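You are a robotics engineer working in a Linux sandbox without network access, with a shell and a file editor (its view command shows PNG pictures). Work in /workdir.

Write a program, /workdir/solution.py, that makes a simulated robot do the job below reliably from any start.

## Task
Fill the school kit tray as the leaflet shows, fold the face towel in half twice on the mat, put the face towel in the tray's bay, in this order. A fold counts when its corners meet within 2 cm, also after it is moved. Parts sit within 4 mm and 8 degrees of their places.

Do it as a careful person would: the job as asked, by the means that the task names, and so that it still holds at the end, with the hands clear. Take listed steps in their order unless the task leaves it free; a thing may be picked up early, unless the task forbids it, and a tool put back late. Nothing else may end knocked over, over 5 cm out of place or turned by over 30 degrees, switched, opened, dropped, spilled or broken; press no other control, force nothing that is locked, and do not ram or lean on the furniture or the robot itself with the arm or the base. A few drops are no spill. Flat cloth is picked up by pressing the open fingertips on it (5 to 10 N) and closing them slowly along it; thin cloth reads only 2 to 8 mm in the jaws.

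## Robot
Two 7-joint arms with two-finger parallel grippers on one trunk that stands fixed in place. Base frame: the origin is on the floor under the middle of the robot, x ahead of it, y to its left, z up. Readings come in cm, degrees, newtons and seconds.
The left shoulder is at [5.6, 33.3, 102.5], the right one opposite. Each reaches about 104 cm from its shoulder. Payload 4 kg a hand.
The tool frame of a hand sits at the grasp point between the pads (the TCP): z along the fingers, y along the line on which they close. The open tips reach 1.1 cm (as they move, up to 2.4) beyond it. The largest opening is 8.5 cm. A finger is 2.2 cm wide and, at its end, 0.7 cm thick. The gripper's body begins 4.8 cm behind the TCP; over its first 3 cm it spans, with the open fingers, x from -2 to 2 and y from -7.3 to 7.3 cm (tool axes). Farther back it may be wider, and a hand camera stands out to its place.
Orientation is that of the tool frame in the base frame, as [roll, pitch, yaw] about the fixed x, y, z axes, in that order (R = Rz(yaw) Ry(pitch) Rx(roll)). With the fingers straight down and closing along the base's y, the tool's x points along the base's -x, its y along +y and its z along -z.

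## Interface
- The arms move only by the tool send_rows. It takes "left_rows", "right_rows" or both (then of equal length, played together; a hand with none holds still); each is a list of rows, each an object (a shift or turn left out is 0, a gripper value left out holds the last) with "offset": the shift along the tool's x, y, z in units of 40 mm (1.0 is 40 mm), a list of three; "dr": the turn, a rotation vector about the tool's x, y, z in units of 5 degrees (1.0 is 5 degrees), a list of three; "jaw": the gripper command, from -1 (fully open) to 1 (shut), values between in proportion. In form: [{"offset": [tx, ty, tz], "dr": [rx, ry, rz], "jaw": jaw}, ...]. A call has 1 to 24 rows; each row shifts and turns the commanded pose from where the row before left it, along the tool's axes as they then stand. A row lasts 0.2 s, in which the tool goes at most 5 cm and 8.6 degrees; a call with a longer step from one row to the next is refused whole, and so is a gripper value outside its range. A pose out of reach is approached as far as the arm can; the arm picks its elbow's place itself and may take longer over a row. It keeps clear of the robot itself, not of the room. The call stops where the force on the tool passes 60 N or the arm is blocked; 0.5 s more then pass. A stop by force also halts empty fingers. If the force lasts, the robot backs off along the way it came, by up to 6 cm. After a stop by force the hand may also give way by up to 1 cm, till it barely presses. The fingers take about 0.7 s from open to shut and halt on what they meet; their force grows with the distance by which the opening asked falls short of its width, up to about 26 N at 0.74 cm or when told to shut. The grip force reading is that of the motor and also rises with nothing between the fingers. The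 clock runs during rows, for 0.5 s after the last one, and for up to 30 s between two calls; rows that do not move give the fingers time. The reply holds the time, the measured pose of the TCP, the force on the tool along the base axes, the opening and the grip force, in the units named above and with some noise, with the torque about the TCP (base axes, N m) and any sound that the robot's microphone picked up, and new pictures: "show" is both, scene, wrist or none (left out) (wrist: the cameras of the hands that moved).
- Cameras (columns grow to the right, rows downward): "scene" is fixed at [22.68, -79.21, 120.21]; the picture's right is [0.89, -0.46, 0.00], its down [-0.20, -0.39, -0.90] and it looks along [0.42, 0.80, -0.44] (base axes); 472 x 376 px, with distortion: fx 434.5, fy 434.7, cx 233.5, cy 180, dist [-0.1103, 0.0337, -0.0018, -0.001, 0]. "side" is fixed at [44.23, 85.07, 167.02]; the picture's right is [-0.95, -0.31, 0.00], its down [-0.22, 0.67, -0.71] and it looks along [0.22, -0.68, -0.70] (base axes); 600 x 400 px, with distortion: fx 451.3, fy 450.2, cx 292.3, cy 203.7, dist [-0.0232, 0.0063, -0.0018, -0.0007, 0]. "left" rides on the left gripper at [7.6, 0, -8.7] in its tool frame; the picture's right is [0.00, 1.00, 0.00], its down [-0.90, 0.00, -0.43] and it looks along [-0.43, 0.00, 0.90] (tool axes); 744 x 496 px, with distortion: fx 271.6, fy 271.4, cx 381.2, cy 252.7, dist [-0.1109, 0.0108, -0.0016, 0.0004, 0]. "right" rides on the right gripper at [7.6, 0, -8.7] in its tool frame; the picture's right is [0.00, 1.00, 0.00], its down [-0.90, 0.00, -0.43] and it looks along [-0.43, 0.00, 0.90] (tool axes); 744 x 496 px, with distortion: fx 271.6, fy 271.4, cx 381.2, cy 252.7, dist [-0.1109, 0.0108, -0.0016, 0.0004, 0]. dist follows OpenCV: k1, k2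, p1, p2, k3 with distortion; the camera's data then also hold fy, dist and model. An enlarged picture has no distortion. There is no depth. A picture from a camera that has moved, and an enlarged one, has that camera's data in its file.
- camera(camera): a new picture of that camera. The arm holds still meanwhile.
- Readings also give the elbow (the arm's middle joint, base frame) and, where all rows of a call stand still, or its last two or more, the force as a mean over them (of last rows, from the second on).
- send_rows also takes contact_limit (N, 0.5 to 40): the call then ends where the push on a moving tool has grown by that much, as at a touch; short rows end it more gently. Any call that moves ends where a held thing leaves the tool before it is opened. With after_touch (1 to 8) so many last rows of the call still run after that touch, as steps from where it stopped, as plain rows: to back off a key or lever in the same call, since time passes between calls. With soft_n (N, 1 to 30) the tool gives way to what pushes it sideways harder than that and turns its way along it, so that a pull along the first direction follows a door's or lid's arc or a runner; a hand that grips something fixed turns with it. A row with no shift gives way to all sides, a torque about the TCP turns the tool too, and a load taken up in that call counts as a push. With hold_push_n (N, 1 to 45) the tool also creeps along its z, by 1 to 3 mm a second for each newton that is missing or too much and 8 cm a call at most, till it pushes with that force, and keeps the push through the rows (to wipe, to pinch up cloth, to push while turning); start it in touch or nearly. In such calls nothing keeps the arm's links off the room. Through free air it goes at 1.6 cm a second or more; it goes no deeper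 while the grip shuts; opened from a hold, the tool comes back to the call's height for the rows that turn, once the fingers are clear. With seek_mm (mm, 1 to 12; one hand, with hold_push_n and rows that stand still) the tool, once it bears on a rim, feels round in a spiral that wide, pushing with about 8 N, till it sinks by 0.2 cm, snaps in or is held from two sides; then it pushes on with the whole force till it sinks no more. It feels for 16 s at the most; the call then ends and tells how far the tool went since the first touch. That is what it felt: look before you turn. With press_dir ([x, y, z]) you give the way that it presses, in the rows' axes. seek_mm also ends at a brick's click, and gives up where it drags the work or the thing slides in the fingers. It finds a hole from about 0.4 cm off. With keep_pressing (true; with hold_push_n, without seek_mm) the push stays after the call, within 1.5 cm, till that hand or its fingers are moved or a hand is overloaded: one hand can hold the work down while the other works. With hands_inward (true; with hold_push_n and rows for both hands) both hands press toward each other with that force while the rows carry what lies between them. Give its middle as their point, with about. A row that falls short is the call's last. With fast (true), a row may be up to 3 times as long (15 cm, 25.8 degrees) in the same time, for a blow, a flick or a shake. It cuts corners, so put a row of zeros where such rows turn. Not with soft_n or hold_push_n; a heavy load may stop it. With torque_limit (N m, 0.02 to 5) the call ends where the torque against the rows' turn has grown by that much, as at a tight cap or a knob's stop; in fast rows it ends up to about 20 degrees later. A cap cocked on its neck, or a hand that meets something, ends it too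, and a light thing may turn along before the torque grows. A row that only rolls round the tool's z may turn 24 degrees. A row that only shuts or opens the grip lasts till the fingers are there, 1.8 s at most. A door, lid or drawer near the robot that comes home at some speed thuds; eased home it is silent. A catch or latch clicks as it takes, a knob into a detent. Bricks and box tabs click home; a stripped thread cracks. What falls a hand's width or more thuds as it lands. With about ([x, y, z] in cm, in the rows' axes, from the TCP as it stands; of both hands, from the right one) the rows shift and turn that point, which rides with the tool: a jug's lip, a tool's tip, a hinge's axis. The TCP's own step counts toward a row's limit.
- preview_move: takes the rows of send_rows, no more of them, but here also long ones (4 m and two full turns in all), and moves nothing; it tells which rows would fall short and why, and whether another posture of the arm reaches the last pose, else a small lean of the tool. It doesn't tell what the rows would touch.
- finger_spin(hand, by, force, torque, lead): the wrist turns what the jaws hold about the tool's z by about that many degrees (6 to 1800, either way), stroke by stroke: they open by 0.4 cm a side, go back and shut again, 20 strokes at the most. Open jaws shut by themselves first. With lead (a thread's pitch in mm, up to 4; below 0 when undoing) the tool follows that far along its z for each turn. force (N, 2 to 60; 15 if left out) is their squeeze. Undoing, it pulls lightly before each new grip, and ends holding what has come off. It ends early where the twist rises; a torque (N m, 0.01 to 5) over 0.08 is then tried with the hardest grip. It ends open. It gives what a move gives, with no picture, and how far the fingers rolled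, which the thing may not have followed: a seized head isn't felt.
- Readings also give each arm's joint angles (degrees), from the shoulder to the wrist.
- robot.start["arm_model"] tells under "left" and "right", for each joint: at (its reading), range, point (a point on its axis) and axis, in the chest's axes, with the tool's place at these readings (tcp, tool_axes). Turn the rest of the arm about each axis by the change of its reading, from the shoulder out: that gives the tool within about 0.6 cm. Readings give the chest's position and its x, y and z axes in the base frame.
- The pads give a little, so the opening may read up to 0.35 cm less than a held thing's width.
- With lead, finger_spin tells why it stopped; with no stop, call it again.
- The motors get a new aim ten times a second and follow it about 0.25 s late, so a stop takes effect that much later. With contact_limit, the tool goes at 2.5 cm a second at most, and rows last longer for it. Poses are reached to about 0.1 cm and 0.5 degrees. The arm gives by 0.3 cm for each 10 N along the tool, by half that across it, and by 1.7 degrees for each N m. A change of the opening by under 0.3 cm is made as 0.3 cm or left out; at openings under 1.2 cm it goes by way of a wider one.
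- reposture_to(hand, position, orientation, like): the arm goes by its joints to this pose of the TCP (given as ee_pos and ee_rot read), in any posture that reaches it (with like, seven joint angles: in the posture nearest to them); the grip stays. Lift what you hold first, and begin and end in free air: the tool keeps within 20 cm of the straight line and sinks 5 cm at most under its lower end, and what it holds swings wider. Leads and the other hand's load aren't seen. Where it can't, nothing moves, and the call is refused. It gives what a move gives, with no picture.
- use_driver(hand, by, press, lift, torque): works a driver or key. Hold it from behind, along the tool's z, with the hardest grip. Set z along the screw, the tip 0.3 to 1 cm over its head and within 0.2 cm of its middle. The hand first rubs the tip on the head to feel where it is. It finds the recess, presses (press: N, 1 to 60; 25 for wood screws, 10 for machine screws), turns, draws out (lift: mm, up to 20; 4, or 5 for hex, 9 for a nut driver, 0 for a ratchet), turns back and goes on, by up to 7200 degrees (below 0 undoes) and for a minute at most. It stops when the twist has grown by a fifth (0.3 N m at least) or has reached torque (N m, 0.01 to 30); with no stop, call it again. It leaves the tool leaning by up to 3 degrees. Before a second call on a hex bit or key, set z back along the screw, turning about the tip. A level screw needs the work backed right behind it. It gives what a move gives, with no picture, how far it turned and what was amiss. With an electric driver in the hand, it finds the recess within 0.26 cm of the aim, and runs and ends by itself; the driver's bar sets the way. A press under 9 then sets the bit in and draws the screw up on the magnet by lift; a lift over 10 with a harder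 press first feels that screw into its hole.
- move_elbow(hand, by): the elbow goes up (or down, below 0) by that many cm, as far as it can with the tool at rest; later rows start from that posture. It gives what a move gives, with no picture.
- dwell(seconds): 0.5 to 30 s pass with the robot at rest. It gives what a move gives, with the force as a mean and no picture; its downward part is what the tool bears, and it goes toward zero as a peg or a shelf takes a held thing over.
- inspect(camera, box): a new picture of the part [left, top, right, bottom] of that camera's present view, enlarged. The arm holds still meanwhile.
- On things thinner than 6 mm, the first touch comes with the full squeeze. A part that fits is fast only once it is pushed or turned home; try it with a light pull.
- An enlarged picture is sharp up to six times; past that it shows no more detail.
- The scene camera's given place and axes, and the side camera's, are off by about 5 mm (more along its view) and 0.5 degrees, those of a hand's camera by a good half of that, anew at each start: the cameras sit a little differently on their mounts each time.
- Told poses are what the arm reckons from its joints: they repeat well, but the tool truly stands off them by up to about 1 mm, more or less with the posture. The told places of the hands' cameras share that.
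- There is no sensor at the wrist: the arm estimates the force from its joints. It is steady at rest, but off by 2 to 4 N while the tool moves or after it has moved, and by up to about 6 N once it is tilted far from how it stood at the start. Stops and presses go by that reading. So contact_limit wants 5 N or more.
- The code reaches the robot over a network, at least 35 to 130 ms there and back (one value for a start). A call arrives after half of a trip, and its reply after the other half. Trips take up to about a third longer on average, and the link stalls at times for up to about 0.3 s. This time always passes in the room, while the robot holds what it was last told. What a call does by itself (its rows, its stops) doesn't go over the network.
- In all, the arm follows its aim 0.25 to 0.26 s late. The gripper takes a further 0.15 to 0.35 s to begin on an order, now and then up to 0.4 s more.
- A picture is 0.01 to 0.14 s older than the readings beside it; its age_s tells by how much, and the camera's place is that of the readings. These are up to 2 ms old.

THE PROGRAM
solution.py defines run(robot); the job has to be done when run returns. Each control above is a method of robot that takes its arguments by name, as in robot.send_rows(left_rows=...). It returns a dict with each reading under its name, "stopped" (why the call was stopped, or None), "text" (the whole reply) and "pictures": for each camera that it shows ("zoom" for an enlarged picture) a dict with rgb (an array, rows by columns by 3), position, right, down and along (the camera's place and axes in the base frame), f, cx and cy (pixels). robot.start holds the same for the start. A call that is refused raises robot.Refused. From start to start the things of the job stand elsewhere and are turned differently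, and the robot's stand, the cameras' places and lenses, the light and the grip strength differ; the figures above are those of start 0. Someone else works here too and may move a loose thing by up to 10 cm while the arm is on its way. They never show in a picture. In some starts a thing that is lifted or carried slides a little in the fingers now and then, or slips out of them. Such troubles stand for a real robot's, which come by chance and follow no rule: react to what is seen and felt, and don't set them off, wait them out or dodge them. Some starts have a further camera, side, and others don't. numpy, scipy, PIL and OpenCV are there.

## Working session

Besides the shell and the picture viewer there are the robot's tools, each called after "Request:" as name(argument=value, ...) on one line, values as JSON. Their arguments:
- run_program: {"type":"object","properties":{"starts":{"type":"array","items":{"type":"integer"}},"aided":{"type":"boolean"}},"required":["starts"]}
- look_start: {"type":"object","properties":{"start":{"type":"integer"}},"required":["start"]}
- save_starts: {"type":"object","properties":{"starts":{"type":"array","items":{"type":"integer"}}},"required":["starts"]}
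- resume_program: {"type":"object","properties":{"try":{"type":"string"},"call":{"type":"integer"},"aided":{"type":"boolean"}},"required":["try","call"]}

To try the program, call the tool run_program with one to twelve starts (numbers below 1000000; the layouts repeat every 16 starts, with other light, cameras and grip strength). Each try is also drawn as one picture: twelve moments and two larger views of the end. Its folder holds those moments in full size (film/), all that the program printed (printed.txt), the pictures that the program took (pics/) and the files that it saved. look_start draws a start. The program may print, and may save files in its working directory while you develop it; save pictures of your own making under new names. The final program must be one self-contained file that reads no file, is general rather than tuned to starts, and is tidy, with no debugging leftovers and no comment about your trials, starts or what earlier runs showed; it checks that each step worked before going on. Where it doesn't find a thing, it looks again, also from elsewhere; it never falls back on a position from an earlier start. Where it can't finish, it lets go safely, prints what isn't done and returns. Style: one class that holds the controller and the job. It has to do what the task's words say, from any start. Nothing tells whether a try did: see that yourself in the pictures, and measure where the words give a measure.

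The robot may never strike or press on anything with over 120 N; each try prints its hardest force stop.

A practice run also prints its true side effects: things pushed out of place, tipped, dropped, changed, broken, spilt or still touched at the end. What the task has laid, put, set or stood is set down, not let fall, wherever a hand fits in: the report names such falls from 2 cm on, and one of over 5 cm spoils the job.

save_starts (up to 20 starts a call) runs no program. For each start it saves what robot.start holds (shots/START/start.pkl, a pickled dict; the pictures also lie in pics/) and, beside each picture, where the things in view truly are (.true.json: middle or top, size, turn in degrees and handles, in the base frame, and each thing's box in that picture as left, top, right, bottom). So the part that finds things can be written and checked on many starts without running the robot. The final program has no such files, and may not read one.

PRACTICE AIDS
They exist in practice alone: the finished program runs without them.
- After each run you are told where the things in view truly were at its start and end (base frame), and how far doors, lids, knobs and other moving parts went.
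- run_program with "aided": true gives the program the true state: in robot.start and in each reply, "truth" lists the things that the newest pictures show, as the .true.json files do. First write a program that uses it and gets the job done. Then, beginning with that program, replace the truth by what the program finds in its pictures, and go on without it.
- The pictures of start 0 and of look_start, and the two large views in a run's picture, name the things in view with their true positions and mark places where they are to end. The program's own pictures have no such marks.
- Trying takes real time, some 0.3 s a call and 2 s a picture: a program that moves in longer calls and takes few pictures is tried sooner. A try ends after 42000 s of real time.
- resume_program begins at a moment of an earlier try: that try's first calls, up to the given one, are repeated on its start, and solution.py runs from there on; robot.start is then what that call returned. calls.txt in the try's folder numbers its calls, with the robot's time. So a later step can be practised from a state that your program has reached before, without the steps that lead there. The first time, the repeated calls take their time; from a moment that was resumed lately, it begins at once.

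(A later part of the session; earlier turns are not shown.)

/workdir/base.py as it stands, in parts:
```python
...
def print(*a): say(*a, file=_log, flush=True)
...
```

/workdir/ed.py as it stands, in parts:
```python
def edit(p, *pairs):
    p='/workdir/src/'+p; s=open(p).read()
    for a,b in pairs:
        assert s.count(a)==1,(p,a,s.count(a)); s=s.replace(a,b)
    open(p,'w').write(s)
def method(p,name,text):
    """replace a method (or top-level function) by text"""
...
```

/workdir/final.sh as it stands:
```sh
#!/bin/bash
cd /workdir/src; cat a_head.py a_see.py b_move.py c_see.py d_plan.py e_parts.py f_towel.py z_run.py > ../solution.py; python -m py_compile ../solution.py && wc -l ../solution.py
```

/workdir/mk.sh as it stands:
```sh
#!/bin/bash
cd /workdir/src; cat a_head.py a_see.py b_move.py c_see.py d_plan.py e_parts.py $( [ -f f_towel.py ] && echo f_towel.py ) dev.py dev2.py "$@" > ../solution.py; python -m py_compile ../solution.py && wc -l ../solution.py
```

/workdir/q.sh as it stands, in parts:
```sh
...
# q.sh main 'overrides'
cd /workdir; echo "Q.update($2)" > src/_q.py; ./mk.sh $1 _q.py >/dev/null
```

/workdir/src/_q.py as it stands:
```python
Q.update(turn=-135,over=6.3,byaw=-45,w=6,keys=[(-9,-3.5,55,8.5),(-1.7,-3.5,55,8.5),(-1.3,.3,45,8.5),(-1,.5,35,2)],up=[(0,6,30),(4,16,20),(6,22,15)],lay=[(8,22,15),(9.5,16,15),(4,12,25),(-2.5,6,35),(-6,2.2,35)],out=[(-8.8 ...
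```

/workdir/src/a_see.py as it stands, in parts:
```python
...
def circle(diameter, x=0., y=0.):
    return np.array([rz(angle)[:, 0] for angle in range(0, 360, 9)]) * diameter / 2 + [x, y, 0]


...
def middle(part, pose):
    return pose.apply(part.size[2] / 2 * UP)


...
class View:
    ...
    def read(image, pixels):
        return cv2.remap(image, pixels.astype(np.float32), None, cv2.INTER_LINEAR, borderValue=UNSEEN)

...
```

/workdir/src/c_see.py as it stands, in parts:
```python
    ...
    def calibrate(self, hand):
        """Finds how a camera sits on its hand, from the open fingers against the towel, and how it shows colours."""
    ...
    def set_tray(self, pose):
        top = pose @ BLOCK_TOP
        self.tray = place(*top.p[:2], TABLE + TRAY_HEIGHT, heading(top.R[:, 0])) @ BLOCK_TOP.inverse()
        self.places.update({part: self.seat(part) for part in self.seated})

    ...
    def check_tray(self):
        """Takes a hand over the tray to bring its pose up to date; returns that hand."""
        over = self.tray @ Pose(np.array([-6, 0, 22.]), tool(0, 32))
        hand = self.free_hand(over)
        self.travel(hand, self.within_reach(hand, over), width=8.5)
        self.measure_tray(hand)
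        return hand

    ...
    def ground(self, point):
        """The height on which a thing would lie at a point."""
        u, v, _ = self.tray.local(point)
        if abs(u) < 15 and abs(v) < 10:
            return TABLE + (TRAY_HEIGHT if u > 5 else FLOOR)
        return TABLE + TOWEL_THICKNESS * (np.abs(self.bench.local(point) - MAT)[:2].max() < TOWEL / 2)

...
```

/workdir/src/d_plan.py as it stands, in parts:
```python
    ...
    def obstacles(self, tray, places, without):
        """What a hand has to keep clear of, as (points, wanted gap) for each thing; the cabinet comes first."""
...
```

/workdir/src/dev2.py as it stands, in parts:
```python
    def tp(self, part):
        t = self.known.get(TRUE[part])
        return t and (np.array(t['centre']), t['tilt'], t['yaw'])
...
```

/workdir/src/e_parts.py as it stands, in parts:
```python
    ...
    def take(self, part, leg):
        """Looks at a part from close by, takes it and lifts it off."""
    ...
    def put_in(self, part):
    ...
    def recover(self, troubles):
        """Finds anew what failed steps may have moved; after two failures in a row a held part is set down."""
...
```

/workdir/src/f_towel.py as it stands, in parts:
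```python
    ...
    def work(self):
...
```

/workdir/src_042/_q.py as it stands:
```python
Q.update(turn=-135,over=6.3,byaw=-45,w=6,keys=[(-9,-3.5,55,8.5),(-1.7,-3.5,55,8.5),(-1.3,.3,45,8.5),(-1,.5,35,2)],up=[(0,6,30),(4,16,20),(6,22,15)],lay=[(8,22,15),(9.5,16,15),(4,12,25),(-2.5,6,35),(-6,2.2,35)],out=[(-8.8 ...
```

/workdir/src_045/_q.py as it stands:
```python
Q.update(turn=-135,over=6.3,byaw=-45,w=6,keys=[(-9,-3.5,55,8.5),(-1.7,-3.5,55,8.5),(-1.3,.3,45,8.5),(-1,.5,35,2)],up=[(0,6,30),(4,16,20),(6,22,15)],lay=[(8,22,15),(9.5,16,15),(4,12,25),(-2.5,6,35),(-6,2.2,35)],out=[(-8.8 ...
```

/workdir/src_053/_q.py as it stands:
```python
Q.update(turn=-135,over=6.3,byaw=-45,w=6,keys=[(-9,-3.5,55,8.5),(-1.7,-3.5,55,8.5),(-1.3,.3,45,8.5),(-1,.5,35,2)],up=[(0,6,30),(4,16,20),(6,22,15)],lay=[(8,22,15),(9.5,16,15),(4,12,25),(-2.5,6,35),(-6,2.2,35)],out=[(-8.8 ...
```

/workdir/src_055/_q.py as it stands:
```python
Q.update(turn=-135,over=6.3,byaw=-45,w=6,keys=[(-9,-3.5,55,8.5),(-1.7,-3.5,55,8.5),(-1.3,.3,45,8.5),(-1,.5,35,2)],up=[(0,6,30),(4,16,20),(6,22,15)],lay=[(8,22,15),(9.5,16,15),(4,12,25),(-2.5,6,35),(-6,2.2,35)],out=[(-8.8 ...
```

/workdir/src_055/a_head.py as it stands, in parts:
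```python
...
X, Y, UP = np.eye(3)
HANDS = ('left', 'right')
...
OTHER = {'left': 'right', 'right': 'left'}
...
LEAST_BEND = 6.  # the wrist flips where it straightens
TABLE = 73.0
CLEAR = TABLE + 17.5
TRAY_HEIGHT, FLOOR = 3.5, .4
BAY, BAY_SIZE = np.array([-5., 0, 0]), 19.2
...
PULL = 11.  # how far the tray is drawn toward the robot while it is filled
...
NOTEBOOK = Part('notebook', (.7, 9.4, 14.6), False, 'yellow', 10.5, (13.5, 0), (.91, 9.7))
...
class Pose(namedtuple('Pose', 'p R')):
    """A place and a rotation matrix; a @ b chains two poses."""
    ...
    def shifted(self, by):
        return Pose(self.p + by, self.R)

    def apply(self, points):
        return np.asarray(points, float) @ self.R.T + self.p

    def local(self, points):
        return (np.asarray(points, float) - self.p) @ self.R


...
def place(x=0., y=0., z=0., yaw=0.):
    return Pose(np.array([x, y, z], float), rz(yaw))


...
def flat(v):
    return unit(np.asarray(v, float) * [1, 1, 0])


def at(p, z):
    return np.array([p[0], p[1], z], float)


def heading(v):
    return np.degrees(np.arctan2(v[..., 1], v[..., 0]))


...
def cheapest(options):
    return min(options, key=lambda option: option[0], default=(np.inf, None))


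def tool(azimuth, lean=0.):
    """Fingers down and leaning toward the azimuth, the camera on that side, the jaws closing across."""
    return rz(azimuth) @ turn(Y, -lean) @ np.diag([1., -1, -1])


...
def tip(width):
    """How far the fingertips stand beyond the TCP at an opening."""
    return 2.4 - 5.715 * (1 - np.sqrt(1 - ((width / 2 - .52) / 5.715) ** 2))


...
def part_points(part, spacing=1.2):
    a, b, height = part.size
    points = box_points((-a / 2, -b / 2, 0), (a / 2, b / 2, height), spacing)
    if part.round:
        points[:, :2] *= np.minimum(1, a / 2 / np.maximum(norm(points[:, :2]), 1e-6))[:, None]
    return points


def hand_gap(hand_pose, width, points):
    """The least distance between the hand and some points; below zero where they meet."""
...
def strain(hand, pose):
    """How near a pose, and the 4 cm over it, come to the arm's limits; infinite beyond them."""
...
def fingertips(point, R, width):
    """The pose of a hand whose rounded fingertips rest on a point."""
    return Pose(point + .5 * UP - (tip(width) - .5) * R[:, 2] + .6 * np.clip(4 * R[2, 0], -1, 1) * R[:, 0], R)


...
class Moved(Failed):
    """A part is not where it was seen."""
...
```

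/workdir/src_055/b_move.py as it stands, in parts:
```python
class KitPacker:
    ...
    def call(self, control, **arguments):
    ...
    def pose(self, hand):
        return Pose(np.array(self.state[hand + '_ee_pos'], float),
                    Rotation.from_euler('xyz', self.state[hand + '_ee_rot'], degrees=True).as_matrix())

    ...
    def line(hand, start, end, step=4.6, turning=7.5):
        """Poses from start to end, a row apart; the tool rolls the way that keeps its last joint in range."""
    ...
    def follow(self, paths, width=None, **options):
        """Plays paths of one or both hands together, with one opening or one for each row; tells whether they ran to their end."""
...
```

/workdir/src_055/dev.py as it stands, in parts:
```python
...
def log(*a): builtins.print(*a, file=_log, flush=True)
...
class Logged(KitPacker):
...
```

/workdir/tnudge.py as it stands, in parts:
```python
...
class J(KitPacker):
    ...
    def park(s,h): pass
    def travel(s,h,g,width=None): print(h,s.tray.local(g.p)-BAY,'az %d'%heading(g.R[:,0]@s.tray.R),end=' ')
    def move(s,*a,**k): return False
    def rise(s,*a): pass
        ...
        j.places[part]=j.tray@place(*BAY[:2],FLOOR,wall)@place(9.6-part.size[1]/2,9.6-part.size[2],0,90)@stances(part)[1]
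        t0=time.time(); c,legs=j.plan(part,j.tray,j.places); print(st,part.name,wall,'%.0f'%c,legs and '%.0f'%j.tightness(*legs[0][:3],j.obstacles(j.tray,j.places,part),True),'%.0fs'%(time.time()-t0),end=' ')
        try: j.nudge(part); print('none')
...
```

```bash
cd /workdir; for s in 0 1 5 6 7 10 14; do echo "--- $s"; grep -E "^== nudge|^PLAN|^== take|^== stage|   tray" runs/057_start$s/log.txt | python3 -c "
import sys,re
out='';last=None
for l in sys.stdin:
    if 'tray' in l[:8]: last=re.findall(r'\[ *(\S+) +(\S+).*?yaw (\S+)',l)[0]
    elif 'PLAN' in l: c=re.findall(r'PLAN \D+(\d+|inf)',l)[0]
    elif 'nudge' in l:
        m=re.findall(r'nudge (\D+?) \[ *(\S+) +(\S+).*\] (\S+)',l)[0]; out+=' (%.1f %.1f h%.0f c%s T%.0f,%.0f,%.0f)'%(float(m[1])+5,float(m[2]),float(m[3]),c,*map(float,last))
    elif 'take' in l: out+=' take[%s]'%c
    elif 'stage' in l and not out.endswith(':'): out+='\n'+l.split()[2]+':'
print(re.sub(r'\n\w+: take\[\d+\]','',out))"; done
```

```text
--- 0
 take[11]
eraser: (-8.0 -6.6 h-90 c137 T59,-31,-0) (-6.3 -6.8 h-127 c135 T59,-33,7) take[135] (-6.4 -6.9 h-127 c136 T59,-33,7) take[136] (-6.2 -7.1 h-126 c152 T59,-33,7) take[152] take[152] take[152]
pencil: (-7.8 -4.5 h-90 c129 T59,-33,7) (-5.9 -4.4 h-112 c134 T59,-35,16) take[32] take[32] take[32]
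glue: (-8.5 0.5 h90 c138 T58,-38,26) (-8.5 -0.3 h88 c144 T58,-38,26) (-8.5 -1.2 h89 c142 T58,-38,26) (-8.6 -2.1 h90 c133 T58,-38,26) (-8.6 -2.9 h90 c129 T58,-38,26) (-8.7 -3.9 h90 c134 T58,-38,26) (-8.6 -4.8 h90 c130 T58,-38,26) take[12] take[12]
--- 1
 take[22]
eraser: (6.4 -8.2 h-2 c153 T59,-36,1) (6.9 -6.1 h-48 c250 T61,-37,6) take[250] (6.9 -6.1 h-48 c314 T61,-37,6) take[314] take[314] take[314]
highlighter: (-8.7 -4.9 h-91 c136 T61,-37,6) (-7.0 -5.3 h-116 c139 T61,-39,14) take[35] take[35] take[35]
crayon: (-6.5 4.8 h90 c140 T60,-42,24) (-4.7 4.3 h104 c143 T59,-40,14) take[35] take[35] take[35]
--- 5
 take[13]
eraser: (6.6 8.8 h3 c149 T59,-21,0) (6.8 8.2 h-166 c140 T60,-20,-2) (6.8 8.8 h3 c263 T62,-16,-15) (6.8 8.2 h16 c261 T63,-16,-18) (6.8 8.5 h9 c263 T65,-12,-30) (7.6 6.9 h56 c311 T67,-12,-35) take[311] (7.6 6.9 h56 c342 T67,-12,-35) take[342] (7.5 7.0 h56 c360 T67,-12,-35) take[360] (7.6 6.9 h56 c357 T67,-12,-35) take[357]
--- 6
 take[1]
eraser: (-8.3 0.1 h90 c137 T71,13,45) (-8.1 -1.5 h-98 c136 T71,13,45) (-7.8 -3.5 h-105 c135 T71,13,45) (-7.4 -6.1 h-114 c132 T71,13,45) (-8.1 -6.7 h-96 c142 T69,10,49) take[12] take[12]
highlighter: (-8.6 -0.5 h-90 c151 T71,8,57) (-8.6 -1.3 h-91 c157 T71,8,57) (-8.6 -2.1 h-93 c153 T71,8,57) (-8.6 -2.7 h-93 c144 T71,8,57) (-8.7 -3.5 h-92 c153 T71,8,57) (-8.7 -4.1 h-91 c154 T71,8,57) (-8.7 -4.7 h-91 c153 T71,8,57) (-7.2 -5.2 h-112 c153 T72,7,64) (-7.2 -5.2 h-111 c159 T72,7,64)
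--- 7
 take[1]
crayon: (4.7 6.2 h1 c156 T71,13,45) (3.7 4.2 h21 c139 T74,16,39) take[34] take[34] take[34]
pencil: (7.6 -3.9 h92 c312 T77,18,36) (6.0 -4.3 h-69 c288 T79,15,44) (4.5 -5.3 h-36 c154 T81,14,52) (6.4 -4.2 h-72 c387 T84,14,60) (4.7 -5.0 h-41 cinf T87,14,69) (4.7 -5.0 h-41 cinf T87,14,69) (4.6 -5.1 h-41 cinf T87,14,69) (4.7 -5.1 h-41 cinf T87,14,69) (4.7 -5.1 h-41 cinf T87,14,69)
--- 10
 take[14]
eraser: (8.3 -6.8 h-90 c327 T60,-36,1) (6.5 -6.8 h-51 c138 T60,-39,7) take[138] take[25] take[25] take[25]
highlighter: (-5.0 -8.8 h-180 c134 T60,-39,8) (-5.0 -7.9 h-169 c147 T57,-38,-2) (-5.2 -7.5 h-161 c149 T53,-38,-14) (-5.5 -6.6 h-147 c139 T49,-37,-21)
--- 14
 take[11]
highlighter: (-5.1 -8.7 h0 c136 T60,-26,0) (-5.0 -7.7 h10 c135 T57,-25,-11) (-5.2 -7.2 h-158 c148 T54,-24,-21) take[17] take[10] take[10]
crayon: (1.0 6.4 h-0 c147 T52,-24,-18) (4.4 5.9 h11 c153 T52,-24,-18) take[35] take[35] take[35]
pencil: (-1.8 -7.7 h180 c141 T55,-24,-26) (-4.3 -6.1 h-159 c146 T54,-24,-28) take[32] take[32] take[32]
```

```bash
cd /workdir; ./final.sh; for s in 14 12 6 0 1; do echo "-- $s"; grep -B4 -E "^== examine" runs/057_start$s/log.txt | grep -A2 -B3 STAGED | grep -E "picture|STAGED" | cut -c1-100; done
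cat > src/x16.py <<'E'
class Wrap:
    def __init__(s, robot):
        s.r = robot; st = dict(robot.start); pics = {}; truth = []
        for h in HANDS + ('scene',):
            r = robot.camera(camera=h); st.update(r); pics[h] = r['pictures'][h]; truth += r['truth']
        st['pictures'] = pics; st['truth'] = truth; s.start = st
    def __getattr__(s, n): return getattr(s.r, n)
def state(b, part, hand, tag):
    b.tag = tag; b.call('camera', camera=hand); t = b.known["tray's bay"]
    b.tray = place(*t['top'][:2], TABLE, t['yaw'] + 90) @ place(5); c = b.tp(part)
    print(tag, 'bay', t['top'][:2], t['yaw'] + 90, 'part', b.tray.local(c[0]) - BAY, c[2] - t['yaw'], 'F', b.state[hand + '_contact_force'])
    return c[0]
def run(robot):
    b = Logged(Wrap(robot))
    if 'truth' not in robot.start: return b.work()
    hand, part = 'right', Q['part']
    c = state(b, part, hand, 'start'); b.bench = b.tray @ place(PULL); b.seated = [NOTEBOOK]; b.set_tray(b.tray)
    for kind, *a in Q['do']:
        if kind == 'probe':
            az, depth = a
            R = b.tray.R @ tool(az); P0 = lambda y, z: Pose(b.tray.apply([2, y, z + tip(0)]), R)
            b.travel(hand, P0(6.5, 6), width=0); y0 = np.array(b.known["tray's bay"]['top'])
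            b.move({hand: P0(6.5, 3.5 - depth)}); b.move({hand: P0(9.6, 3.5 - depth)}, .4); p = b.pose(hand).p
            b.move({hand: b.pose(hand).shifted(-2 * b.tray.R[:, 1])}); b.rise(hand, 12, 4); c = state(b, part, hand, 'probe %d %.1f' % (az, depth))
            print('    finger centre to wall', 9.6 - b.tray.local(p)[1])
        if kind == 'rake':
            az, lean, off, press, d, step = a
            d = b.tray.R @ np.r_[d, 0]; n = b.tray.R @ np.r_[Q['n'], 0]
            top = at(c + off * n, 2 * c[2] - TABLE - FLOOR if not part.round else TABLE + FLOOR + part.size[0])
            goal = fingertips(top - press * UP, b.tray.R @ tool(az, lean), 0)
            b.travel(hand, goal.shifted(4 * UP), width=0); b.move({hand: goal.shifted(.5 * UP)}, 1., contact_limit=8); b.move({hand: goal}, .3)
            print('    pressed', b.state[hand + '_contact_force'], b.pose(hand).p - goal.p)
            b.follow({hand: b.line(hand, goal, goal.shifted(d), step)}); print('    end', b.state[hand + '_contact_force'])
            b.rise(hand, 2); b.rise(hand, 10, 4); c = state(b, part, hand, 'rake')
E
echo "Q = dict(part=HIGHLIGHTER, n=(0,1), do=[('rake',0,0,.3,.2,(2,4),.5),('rake',0,0,-.3,.2,(2,4),.5),('probe',0,.3),('probe',0,.9),('probe',0,1.5),('probe',0,2.7),('probe',90,.4),('probe',90,1.5)])" > src/_q.py; ./mk.sh x16.py _q.py
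```

```text
1797 ../solution.py
-- 14
133 picture zoom stage
STAGED highlighter [-10.1   -8.57   1.2 ] (90, 91.0)
340 picture zoom stage
STAGED crayon box [-4.13  6.53  1.5 ] (90, -108.0)
500 picture zoom stage
STAGED pencil tube [-6.88 -7.67  2.2 ] (90, 64.0)
-- 12
130 picture zoom stage
STAGED eraser [-4.88 -8.09  1.  ] (90, 90.0)
-- 6
122 picture zoom stage
STAGED eraser [-13.29   0.18   1.  ] (90, -135.0)
321 picture zoom stage
STAGED highlighter [-13.63  -0.53   1.2 ] (90, -123.0)
-- 0
133 picture zoom stage
STAGED eraser [-13.13  -6.61   1.  ] (90, 180.0)
313 picture zoom stage
STAGED pencil tube [-12.94  -4.48   2.2 ] (90, 7.0)
476 picture zoom stage
STAGED glue stick [-13.62   0.45   1.4 ] (90, 26.0)
-- 1
150 picture zoom stage
STAGED eraser [ 1.51 -8.25  1.  ] (90, 89.0)
313 picture zoom stage
STAGED highlighter [-13.62  -5.03   1.2 ] (90, 6.0)
484 picture zoom stage
STAGED crayon box [-11.44   4.68   1.5 ] (90, -156.0)
1983 ../solution.py
```

Request:
resume_program(try="057_start14", call=133, aided=true)

```text
start 14: the program ran to its end; ended at 332 s after 54 calls; force stops 0; side effects: none; picture: runs/058_start14/film.png
truly, at the start (base frame, cm): crayon box middle [57.0, 25.9, 77.7], turned -162.0 degrees; yellow squared notebook middle [79.3, 32.8, 80.6], turned -64.0 degrees; eraser middle [73.0, 45.2, 75.8], turned -72.0 degrees; pencil tube middle [63.9, 51.0, 78.0], turned -29.0 degrees; glue stick middle [66.5, 29.3, 77.2], turned -67.0 degrees; highlighter middle [66.7, 40.0, 77.5], turned -84.0 degrees; face towel middle [74.3, 2.7, 73.3], its own corners [[58.0, 17.8, 73.3], [59.2, -12.4, 73.4], [89.6, -11.8, 73.3], [88.4, 18.4, 73.6]], 100% lying open; mat top [71.6, 5.5, 73.0], turned -90.0 degrees; tray's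 bay top [65.6, -26.0, 73.4], turned -90.0 degrees; tall riser middle [18.0, 90.5, 79.0], turned 0.0 degrees
truly, at the end (base frame, cm): crayon box middle [57.0, 25.9, 77.7], turned -162.0 degrees; yellow squared notebook middle [72.3, -21.4, 80.7], turned -99.0 degrees; eraser middle [73.0, 45.2, 75.8], turned -72.0 degrees; pencil tube middle [63.9, 51.0, 78.0], turned -29.0 degrees; glue stick middle [66.5, 29.3, 77.2], turned -67.0 degrees; highlighter middle [47.8, -26.2, 74.2], turned 82.0 degrees; face towel middle [74.3, 2.9, 73.4], its own corners [[58.0, 17.8, 73.3], [59.5, -9.1, 73.4], [89.5, -11.8, 73.3], [88.4, 18.4, 73.6]], 100% lying open; mat top [71.6, 5.5, 73.0], turned -90.0 degrees; tray's bay top [54.0, -18.6, 73.4], turned -99.0 degrees; kit tray middle [58.9, -19.4, 74.7], turned -99.0 degrees
truly, parts that move: left steel cupboard door turns from 0 (shut) to 105 (open) degrees: 0 at the start, 0 to 0 on the way, 0 at the end
start bay [54.9, -26.0] 0.0 part [-5.  -8.8  1.2] 181.0 F [-0.8, 1.5, -2.7]
    pressed [-1.1, 1.1, 3.2] [ 0.   -0.02  0.15]
    end [-0.3, -0.8, -0.7]
rake bay [54.9, -26.0] 0.0 part [-5.  -8.6  1.2] 181.0 F [0.1, -0.6, -2.1]
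    pressed [-7.4, 0.0, 24.6] [-0.02  0.    1.06]
    end [0.8, -0.8, -0.3]
rake bay [55.0, -26.0] 0.0 part [-5.  -7.9  1.2] 181.0 F [0.6, -0.8, -1.3]
probe 0 0.3 bay [54.8, -25.3] -1.0 part [-5.06 -8.19  1.2 ] 180.0 F [0.6, 0.5, -1.7]
    finger centre to wall 0.695679910178443
probe 0 0.9 bay [54.6, -24.4] -2.0 part [-4.92 -8.18  1.2 ] 180.0 F [-1.0, -0.4, -1.3]
    finger centre to wall 1.1781166475235825
probe 0 1.5 bay [54.3, -22.8] -4.0 part [-4.92 -8.46  1.2 ] 180.0 F [0.8, 0.0, -0.3]
    finger centre to wall 1.3971881235717127
probe 0 2.7 bay [54.2, -21.2] -6.0 part [-4.93 -8.56  1.2 ] 180.0 F [0.3, -0.3, -0.2]
    finger centre to wall 1.4126425153084519
probe 90 0.4 bay [54.1, -19.9] -8.0 part [-4.87 -8.46  1.2 ] 181.0 F [0.6, -0.4, -1.8]
    finger centre to wall 1.1290840051898208
probe 90 1.5 bay [54.0, -18.6] -9.0 part [-4.93 -8.48  1.2 ] 181.0 F [0.8, -0.7, -1.4]
    finger centre to wall 1.2198685380989431
```

```bash
cd /workdir; python - <<'E'
from ed import *
method('e_parts.py','nudge','''
    def strokes(self, part, things):
        """Paths for the middle of the rounded fingertips, pressed on a lying part, that draw it toward open ground: (cost, path)."""
        pose, tree = self.places[part], spatial.cKDTree(things[:, :2])
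        body, centre, along = pose.apply(part_points(part)), middle(part, pose), flat(pose.R[:, 2])
        way = max(circle(2), key=lambda way: sum(np.sqrt(tree.query((body + by * way)[:, :2])[0]).mean() for by in (1, 2, 3)))
        across, half = np.cross(UP, along), part.size[not part.round and abs(pose.R[2, 0]) < .7] / 2
        if abs(centre[2] - half - self.ground(centre)) < .5:
            centre = at(centre, self.ground(centre) + half)
        shares, radius = np.linspace(0, 1, 10)[:, None], half + TIP_RADIUS
        for first in (-.4, -.2, 0, .1, .2, .3, .4):
            if part.round:  # it rolls, and the fingertips roll over it
                angles, forward = first + (.8 - first) * shares, np.sign(way @ across) * across
                path = radius * ((angles - first + np.sin(angles)) * forward + np.cos(angles) * UP) + 3 * shares * (way @ along) * along
            else:
                path = radius * UP + (2 * max(first, 0) + 4.5 * shares) * way
            yield 10 * first, centre + path - .2 * UP

    def nudge(self, part):
        """Draws a lying part out from where the jaws cannot get round it; it then has to be looked for anew."""
        things, options = np.vstack([points for points, _ in self.obstacles(self.tray, self.places, part)]), []
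        axis = heading(self.places[part].R[:, 2])
        for (cost, stops), hand, azimuth, lean in itertools.product(self.strokes(part, things), HANDS, range(0, 360, 30), (0, 15, 30)):
            R = tool(axis + azimuth, lean)
            path = [Pose(stop - (tip(0) - TIP_RADIUS) * R[:, 2], R) for stop in stops]
            cost += strain(hand, path[0]) + strain(hand, path[-1]) + abs(azimuth % 180 - 90) / 10 + lean / 15
            if cost < np.inf and min(hand_gap(pose, 0, things) for pose in path[::3]) > .2:
                options.append((cost, (hand, path)))
        if options:
            hand, path = cheapest(options)[1]
            self.park(OTHER[hand])
            self.travel(hand, path[0].shifted(4 * UP), width=0)
            if self.move({hand: path[0].shifted(.4 * UP)}, 1., contact_limit=10):
                self.follow({hand: path[:1] + path})
            self.rise(hand, 4)
            self.shunned = []
            raise Moved(part)
''')
edit('a_head.py',("TABLE = 73.0","TIP_RADIUS = 1.2  # of the fingertips, across their width\nTABLE = 73.0"))
E
cat > src/x17.py <<'E'
exec(open('/dev/null').read())
def run(robot):
    import traceback
    b = Logged(Wrap(robot)); part = Q['part']
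    t = b.known["tray's bay"]; b.tray = place(*t['top'][:2], TABLE, t['yaw'] + 90) @ place(5)
    b.bench = Q['bench']; b.seated = [NOTEBOOK] + Q.get('seated', []); b.set_tray(b.tray)
    for h in HANDS: b.park(OTHER[h]); b.calibrate(h)
    b.check_tray(); c = b.tp(part)[0]; b.astray[part] = c; b.places[part] = place(*c)
    troubles = []
    try:
        while part not in b.seated:
            try:
                b.recover(troubles); t = b.known["tray's bay"]
                print('\n', b.tray.local(b.tp(part)[0]) - BAY, b.tp(part)[2] - t['yaw'], 'tray', t['top'][:2], t['yaw'] + 90, end=' ')
                if Q.get('stop'): b.take = lambda *a: 1 / 0
                if part not in b.seated: b.put_in(part)
            except Failed as trouble:
                troubles.append(trouble)
                if len(troubles) > 4: raise
    except Exception as e:
        log(traceback.format_exc()); print('END', repr(e))
E
sed -i 1d src/x17.py
cat > rq.sh <<'E'
#!/bin/bash
# rq.sh PART bayx bayy yaw [seated]
cd /workdir; echo "Q = dict(part=$1, bench=place($2, $3, TABLE, $4) @ place(5), stop=1, seated=[$5])" > src/_q.py; ./mk.sh x16.py x17.py _q.py
E
chmod +x rq.sh; sed -i 's/def travel(s,h,g,width=None): print(h,s.tray.local(g.p)-BAY,/def travel(s,h,g,width=None): print(h,s.tray.local(g.p)-BAY,"%.2f"%g.R[2,0],/; s/c,legs=j.plan(part,j.tray,j.places)/c,legs=0,None/' tnudge.py; python tnudge.py 6 0; ./rq.sh HIGHLIGHTER 65.6 -26 0
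```

```text
6 highlighter 0 0 None 0s left [8.2 5.1 8.1] 0.00 az 0 1s
6 highlighter 90 0 None 0s left [-5.1  8.2  8.1] 0.00 az -90 2s
6 highlighter 180 0 None 0s left [-8.2 -5.1  8.1] 0.00 az 0 1s
6 highlighter 270 0 None 0s left [ 5.1 -7.7  8. ] 0.26 az -90 0s
6 eraser 0 0 None 0s 2019 ../solution.pyTraceback (most recent call last):
  File "/workdir/tnudge.py", line 24, in <module>
    try: j.nudge(part); print('none')
         ~~~~~~~^^^^^^
  File "<string>", line 1393, in nudge
  File "<string>", line 1377, in strokes
TypeError: tuple indices must be integers or slices, not numpy.bool
```

```bash
cd /workdir; ls; wc -l src/*.py; cat rq.sh mk.sh final.sh; grep -n "def " src/d_plan.py src/e_parts.py
```

```text
__pycache__
base.py
core.py
dump.py
e1.py
ed.py
final.sh
geo.py
hand.py
judge.py
lay.py
lay2.py
log.txt
mk.sh
mont.py
mounts.pkl
pics
pp.py
pq.py
pv.py
q.sh
rel.py
rq.sh
runs
shots
shots.py
solution.py
solution_055.py
src
src_042
src_045
src_053
src_055
start0
t.py
t1.py
t10.py
t11.py
t12.py
t2.py
t3.py
t4.py
t5.py
t6.py
t7.py
t8.py
t9.py
tb.py
tc.py
tcol.py
tcrowd.py
te.py
tedge.py
tf1.py
tg.py
tlean.py
tlie.py
tm.py
tn.py
tnudge.py
tplan.py
ts.py
ts10.py
ts2.py
ts3.py
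ts4.py
ts5.py
ts6.py
ts7.py
ts8.py
ts9.py
tstat.py
tv.py
tw.py
tw2.py
tz.py
v
     1 src/_q.py
   295 src/a_head.py
   272 src/a_see.py
    68 src/aid1.py
   184 src/b_move.py
   279 src/c_see.py
   144 src/d_plan.py
    47 src/dev.py
   108 src/dev2.py
   296 src/e_parts.py
   339 src/f_towel.py
     6 src/x0.py
    24 src/x1.py
    33 src/x10.py
     7 src/x11.py
     7 src/x12.py
     7 src/x13.py
     7 src/x14.py
    60 src/x15.py
    34 src/x16.py
    20 src/x17.py
    31 src/x2.py
     9 src/x3.py
    15 src/x4.py
    61 src/x5.py
    50 src/x6.py
    60 src/x7.py
    58 src/x8.py
    74 src/x9.py
     4 src/z_run.py
  2600 total
#!/bin/bash
# rq.sh PART bayx bayy yaw [seated]
cd /workdir; echo "Q = dict(part=$1, bench=place($2, $3, TABLE, $4) @ place(5), stop=1, seated=[$5])" > src/_q.py; ./mk.sh x16.py x17.py _q.py
#!/bin/bash
cd /workdir/src; cat a_head.py a_see.py b_move.py c_see.py d_plan.py e_parts.py $( [ -f f_towel.py ] && echo f_towel.py ) dev.py dev2.py "$@" > ../solution.py; python -m py_compile ../solution.py && wc -l ../solution.py
#!/bin/bash
cd /workdir/src; cat a_head.py a_see.py b_move.py c_see.py d_plan.py e_parts.py f_towel.py z_run.py > ../solution.py; python -m py_compile ../solution.py && wc -l ../solution.py
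src/d_plan.py:4:    def seat(self, part, tray=None):
src/d_plan.py:7:    def obstacles(self, tray, places, without):
src/d_plan.py:20:    def grips(part, lying):
src/d_plan.py:41:    def taking_pose(source, grip):
src/d_plan.py:48:    def opening(grip, taking):
src/d_plan.py:51:    def tightness(self, hand, grip, where, things, taking):
src/d_plan.py:64:    def grip_cost(self, hand, grip, where, things, taking):
src/d_plan.py:70:    def alike(part, pose):
src/d_plan.py:75:    def best_ends(self, part, holds, pose, things, taking):
src/d_plan.py:81:    def plan(self, part, tray, places):
src/d_plan.py:101:    def stopovers(self, ways, holds, part, tray, things, lying):
src/d_plan.py:125:    def handovers(self, ways, holds):
src/e_parts.py:4:    def find_bench(self):
src/e_parts.py:19:    def shift_tray(self, goal):
src/e_parts.py:21:        def wall(tray, side):
src/e_parts.py:42:    def hover(self, hand, pose):
src/e_parts.py:48:    def check_bench(self, hand):
src/e_parts.py:58:    def take(self, part, leg):
src/e_parts.py:88:    def holding(self, hand, where):
src/e_parts.py:92:    def let_go(self, hand):
src/e_parts.py:98:    def stand_down(self, hand, where):
src/e_parts.py:107:    def pass_on(self, giver, where, grip):
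src/e_parts.py:131:    def insert(self, hand, likeness):
src/e_parts.py:140:        def over(tray, height, aside=(0, 0), slide=0., tilt=0.):
src/e_parts.py:163:    def check_seat(self, part, hand):
src/e_parts.py:177:    def right_notebook(self):
src/e_parts.py:198:    def strokes(self, part, things):
src/e_parts.py:215:    def nudge(self, part):
src/e_parts.py:235:    def put_in(self, part):
src/e_parts.py:253:    def empty_hands(self):
src/e_parts.py:266:    def fill_tray(self):
src/e_parts.py:283:    def recover(self, troubles):
```

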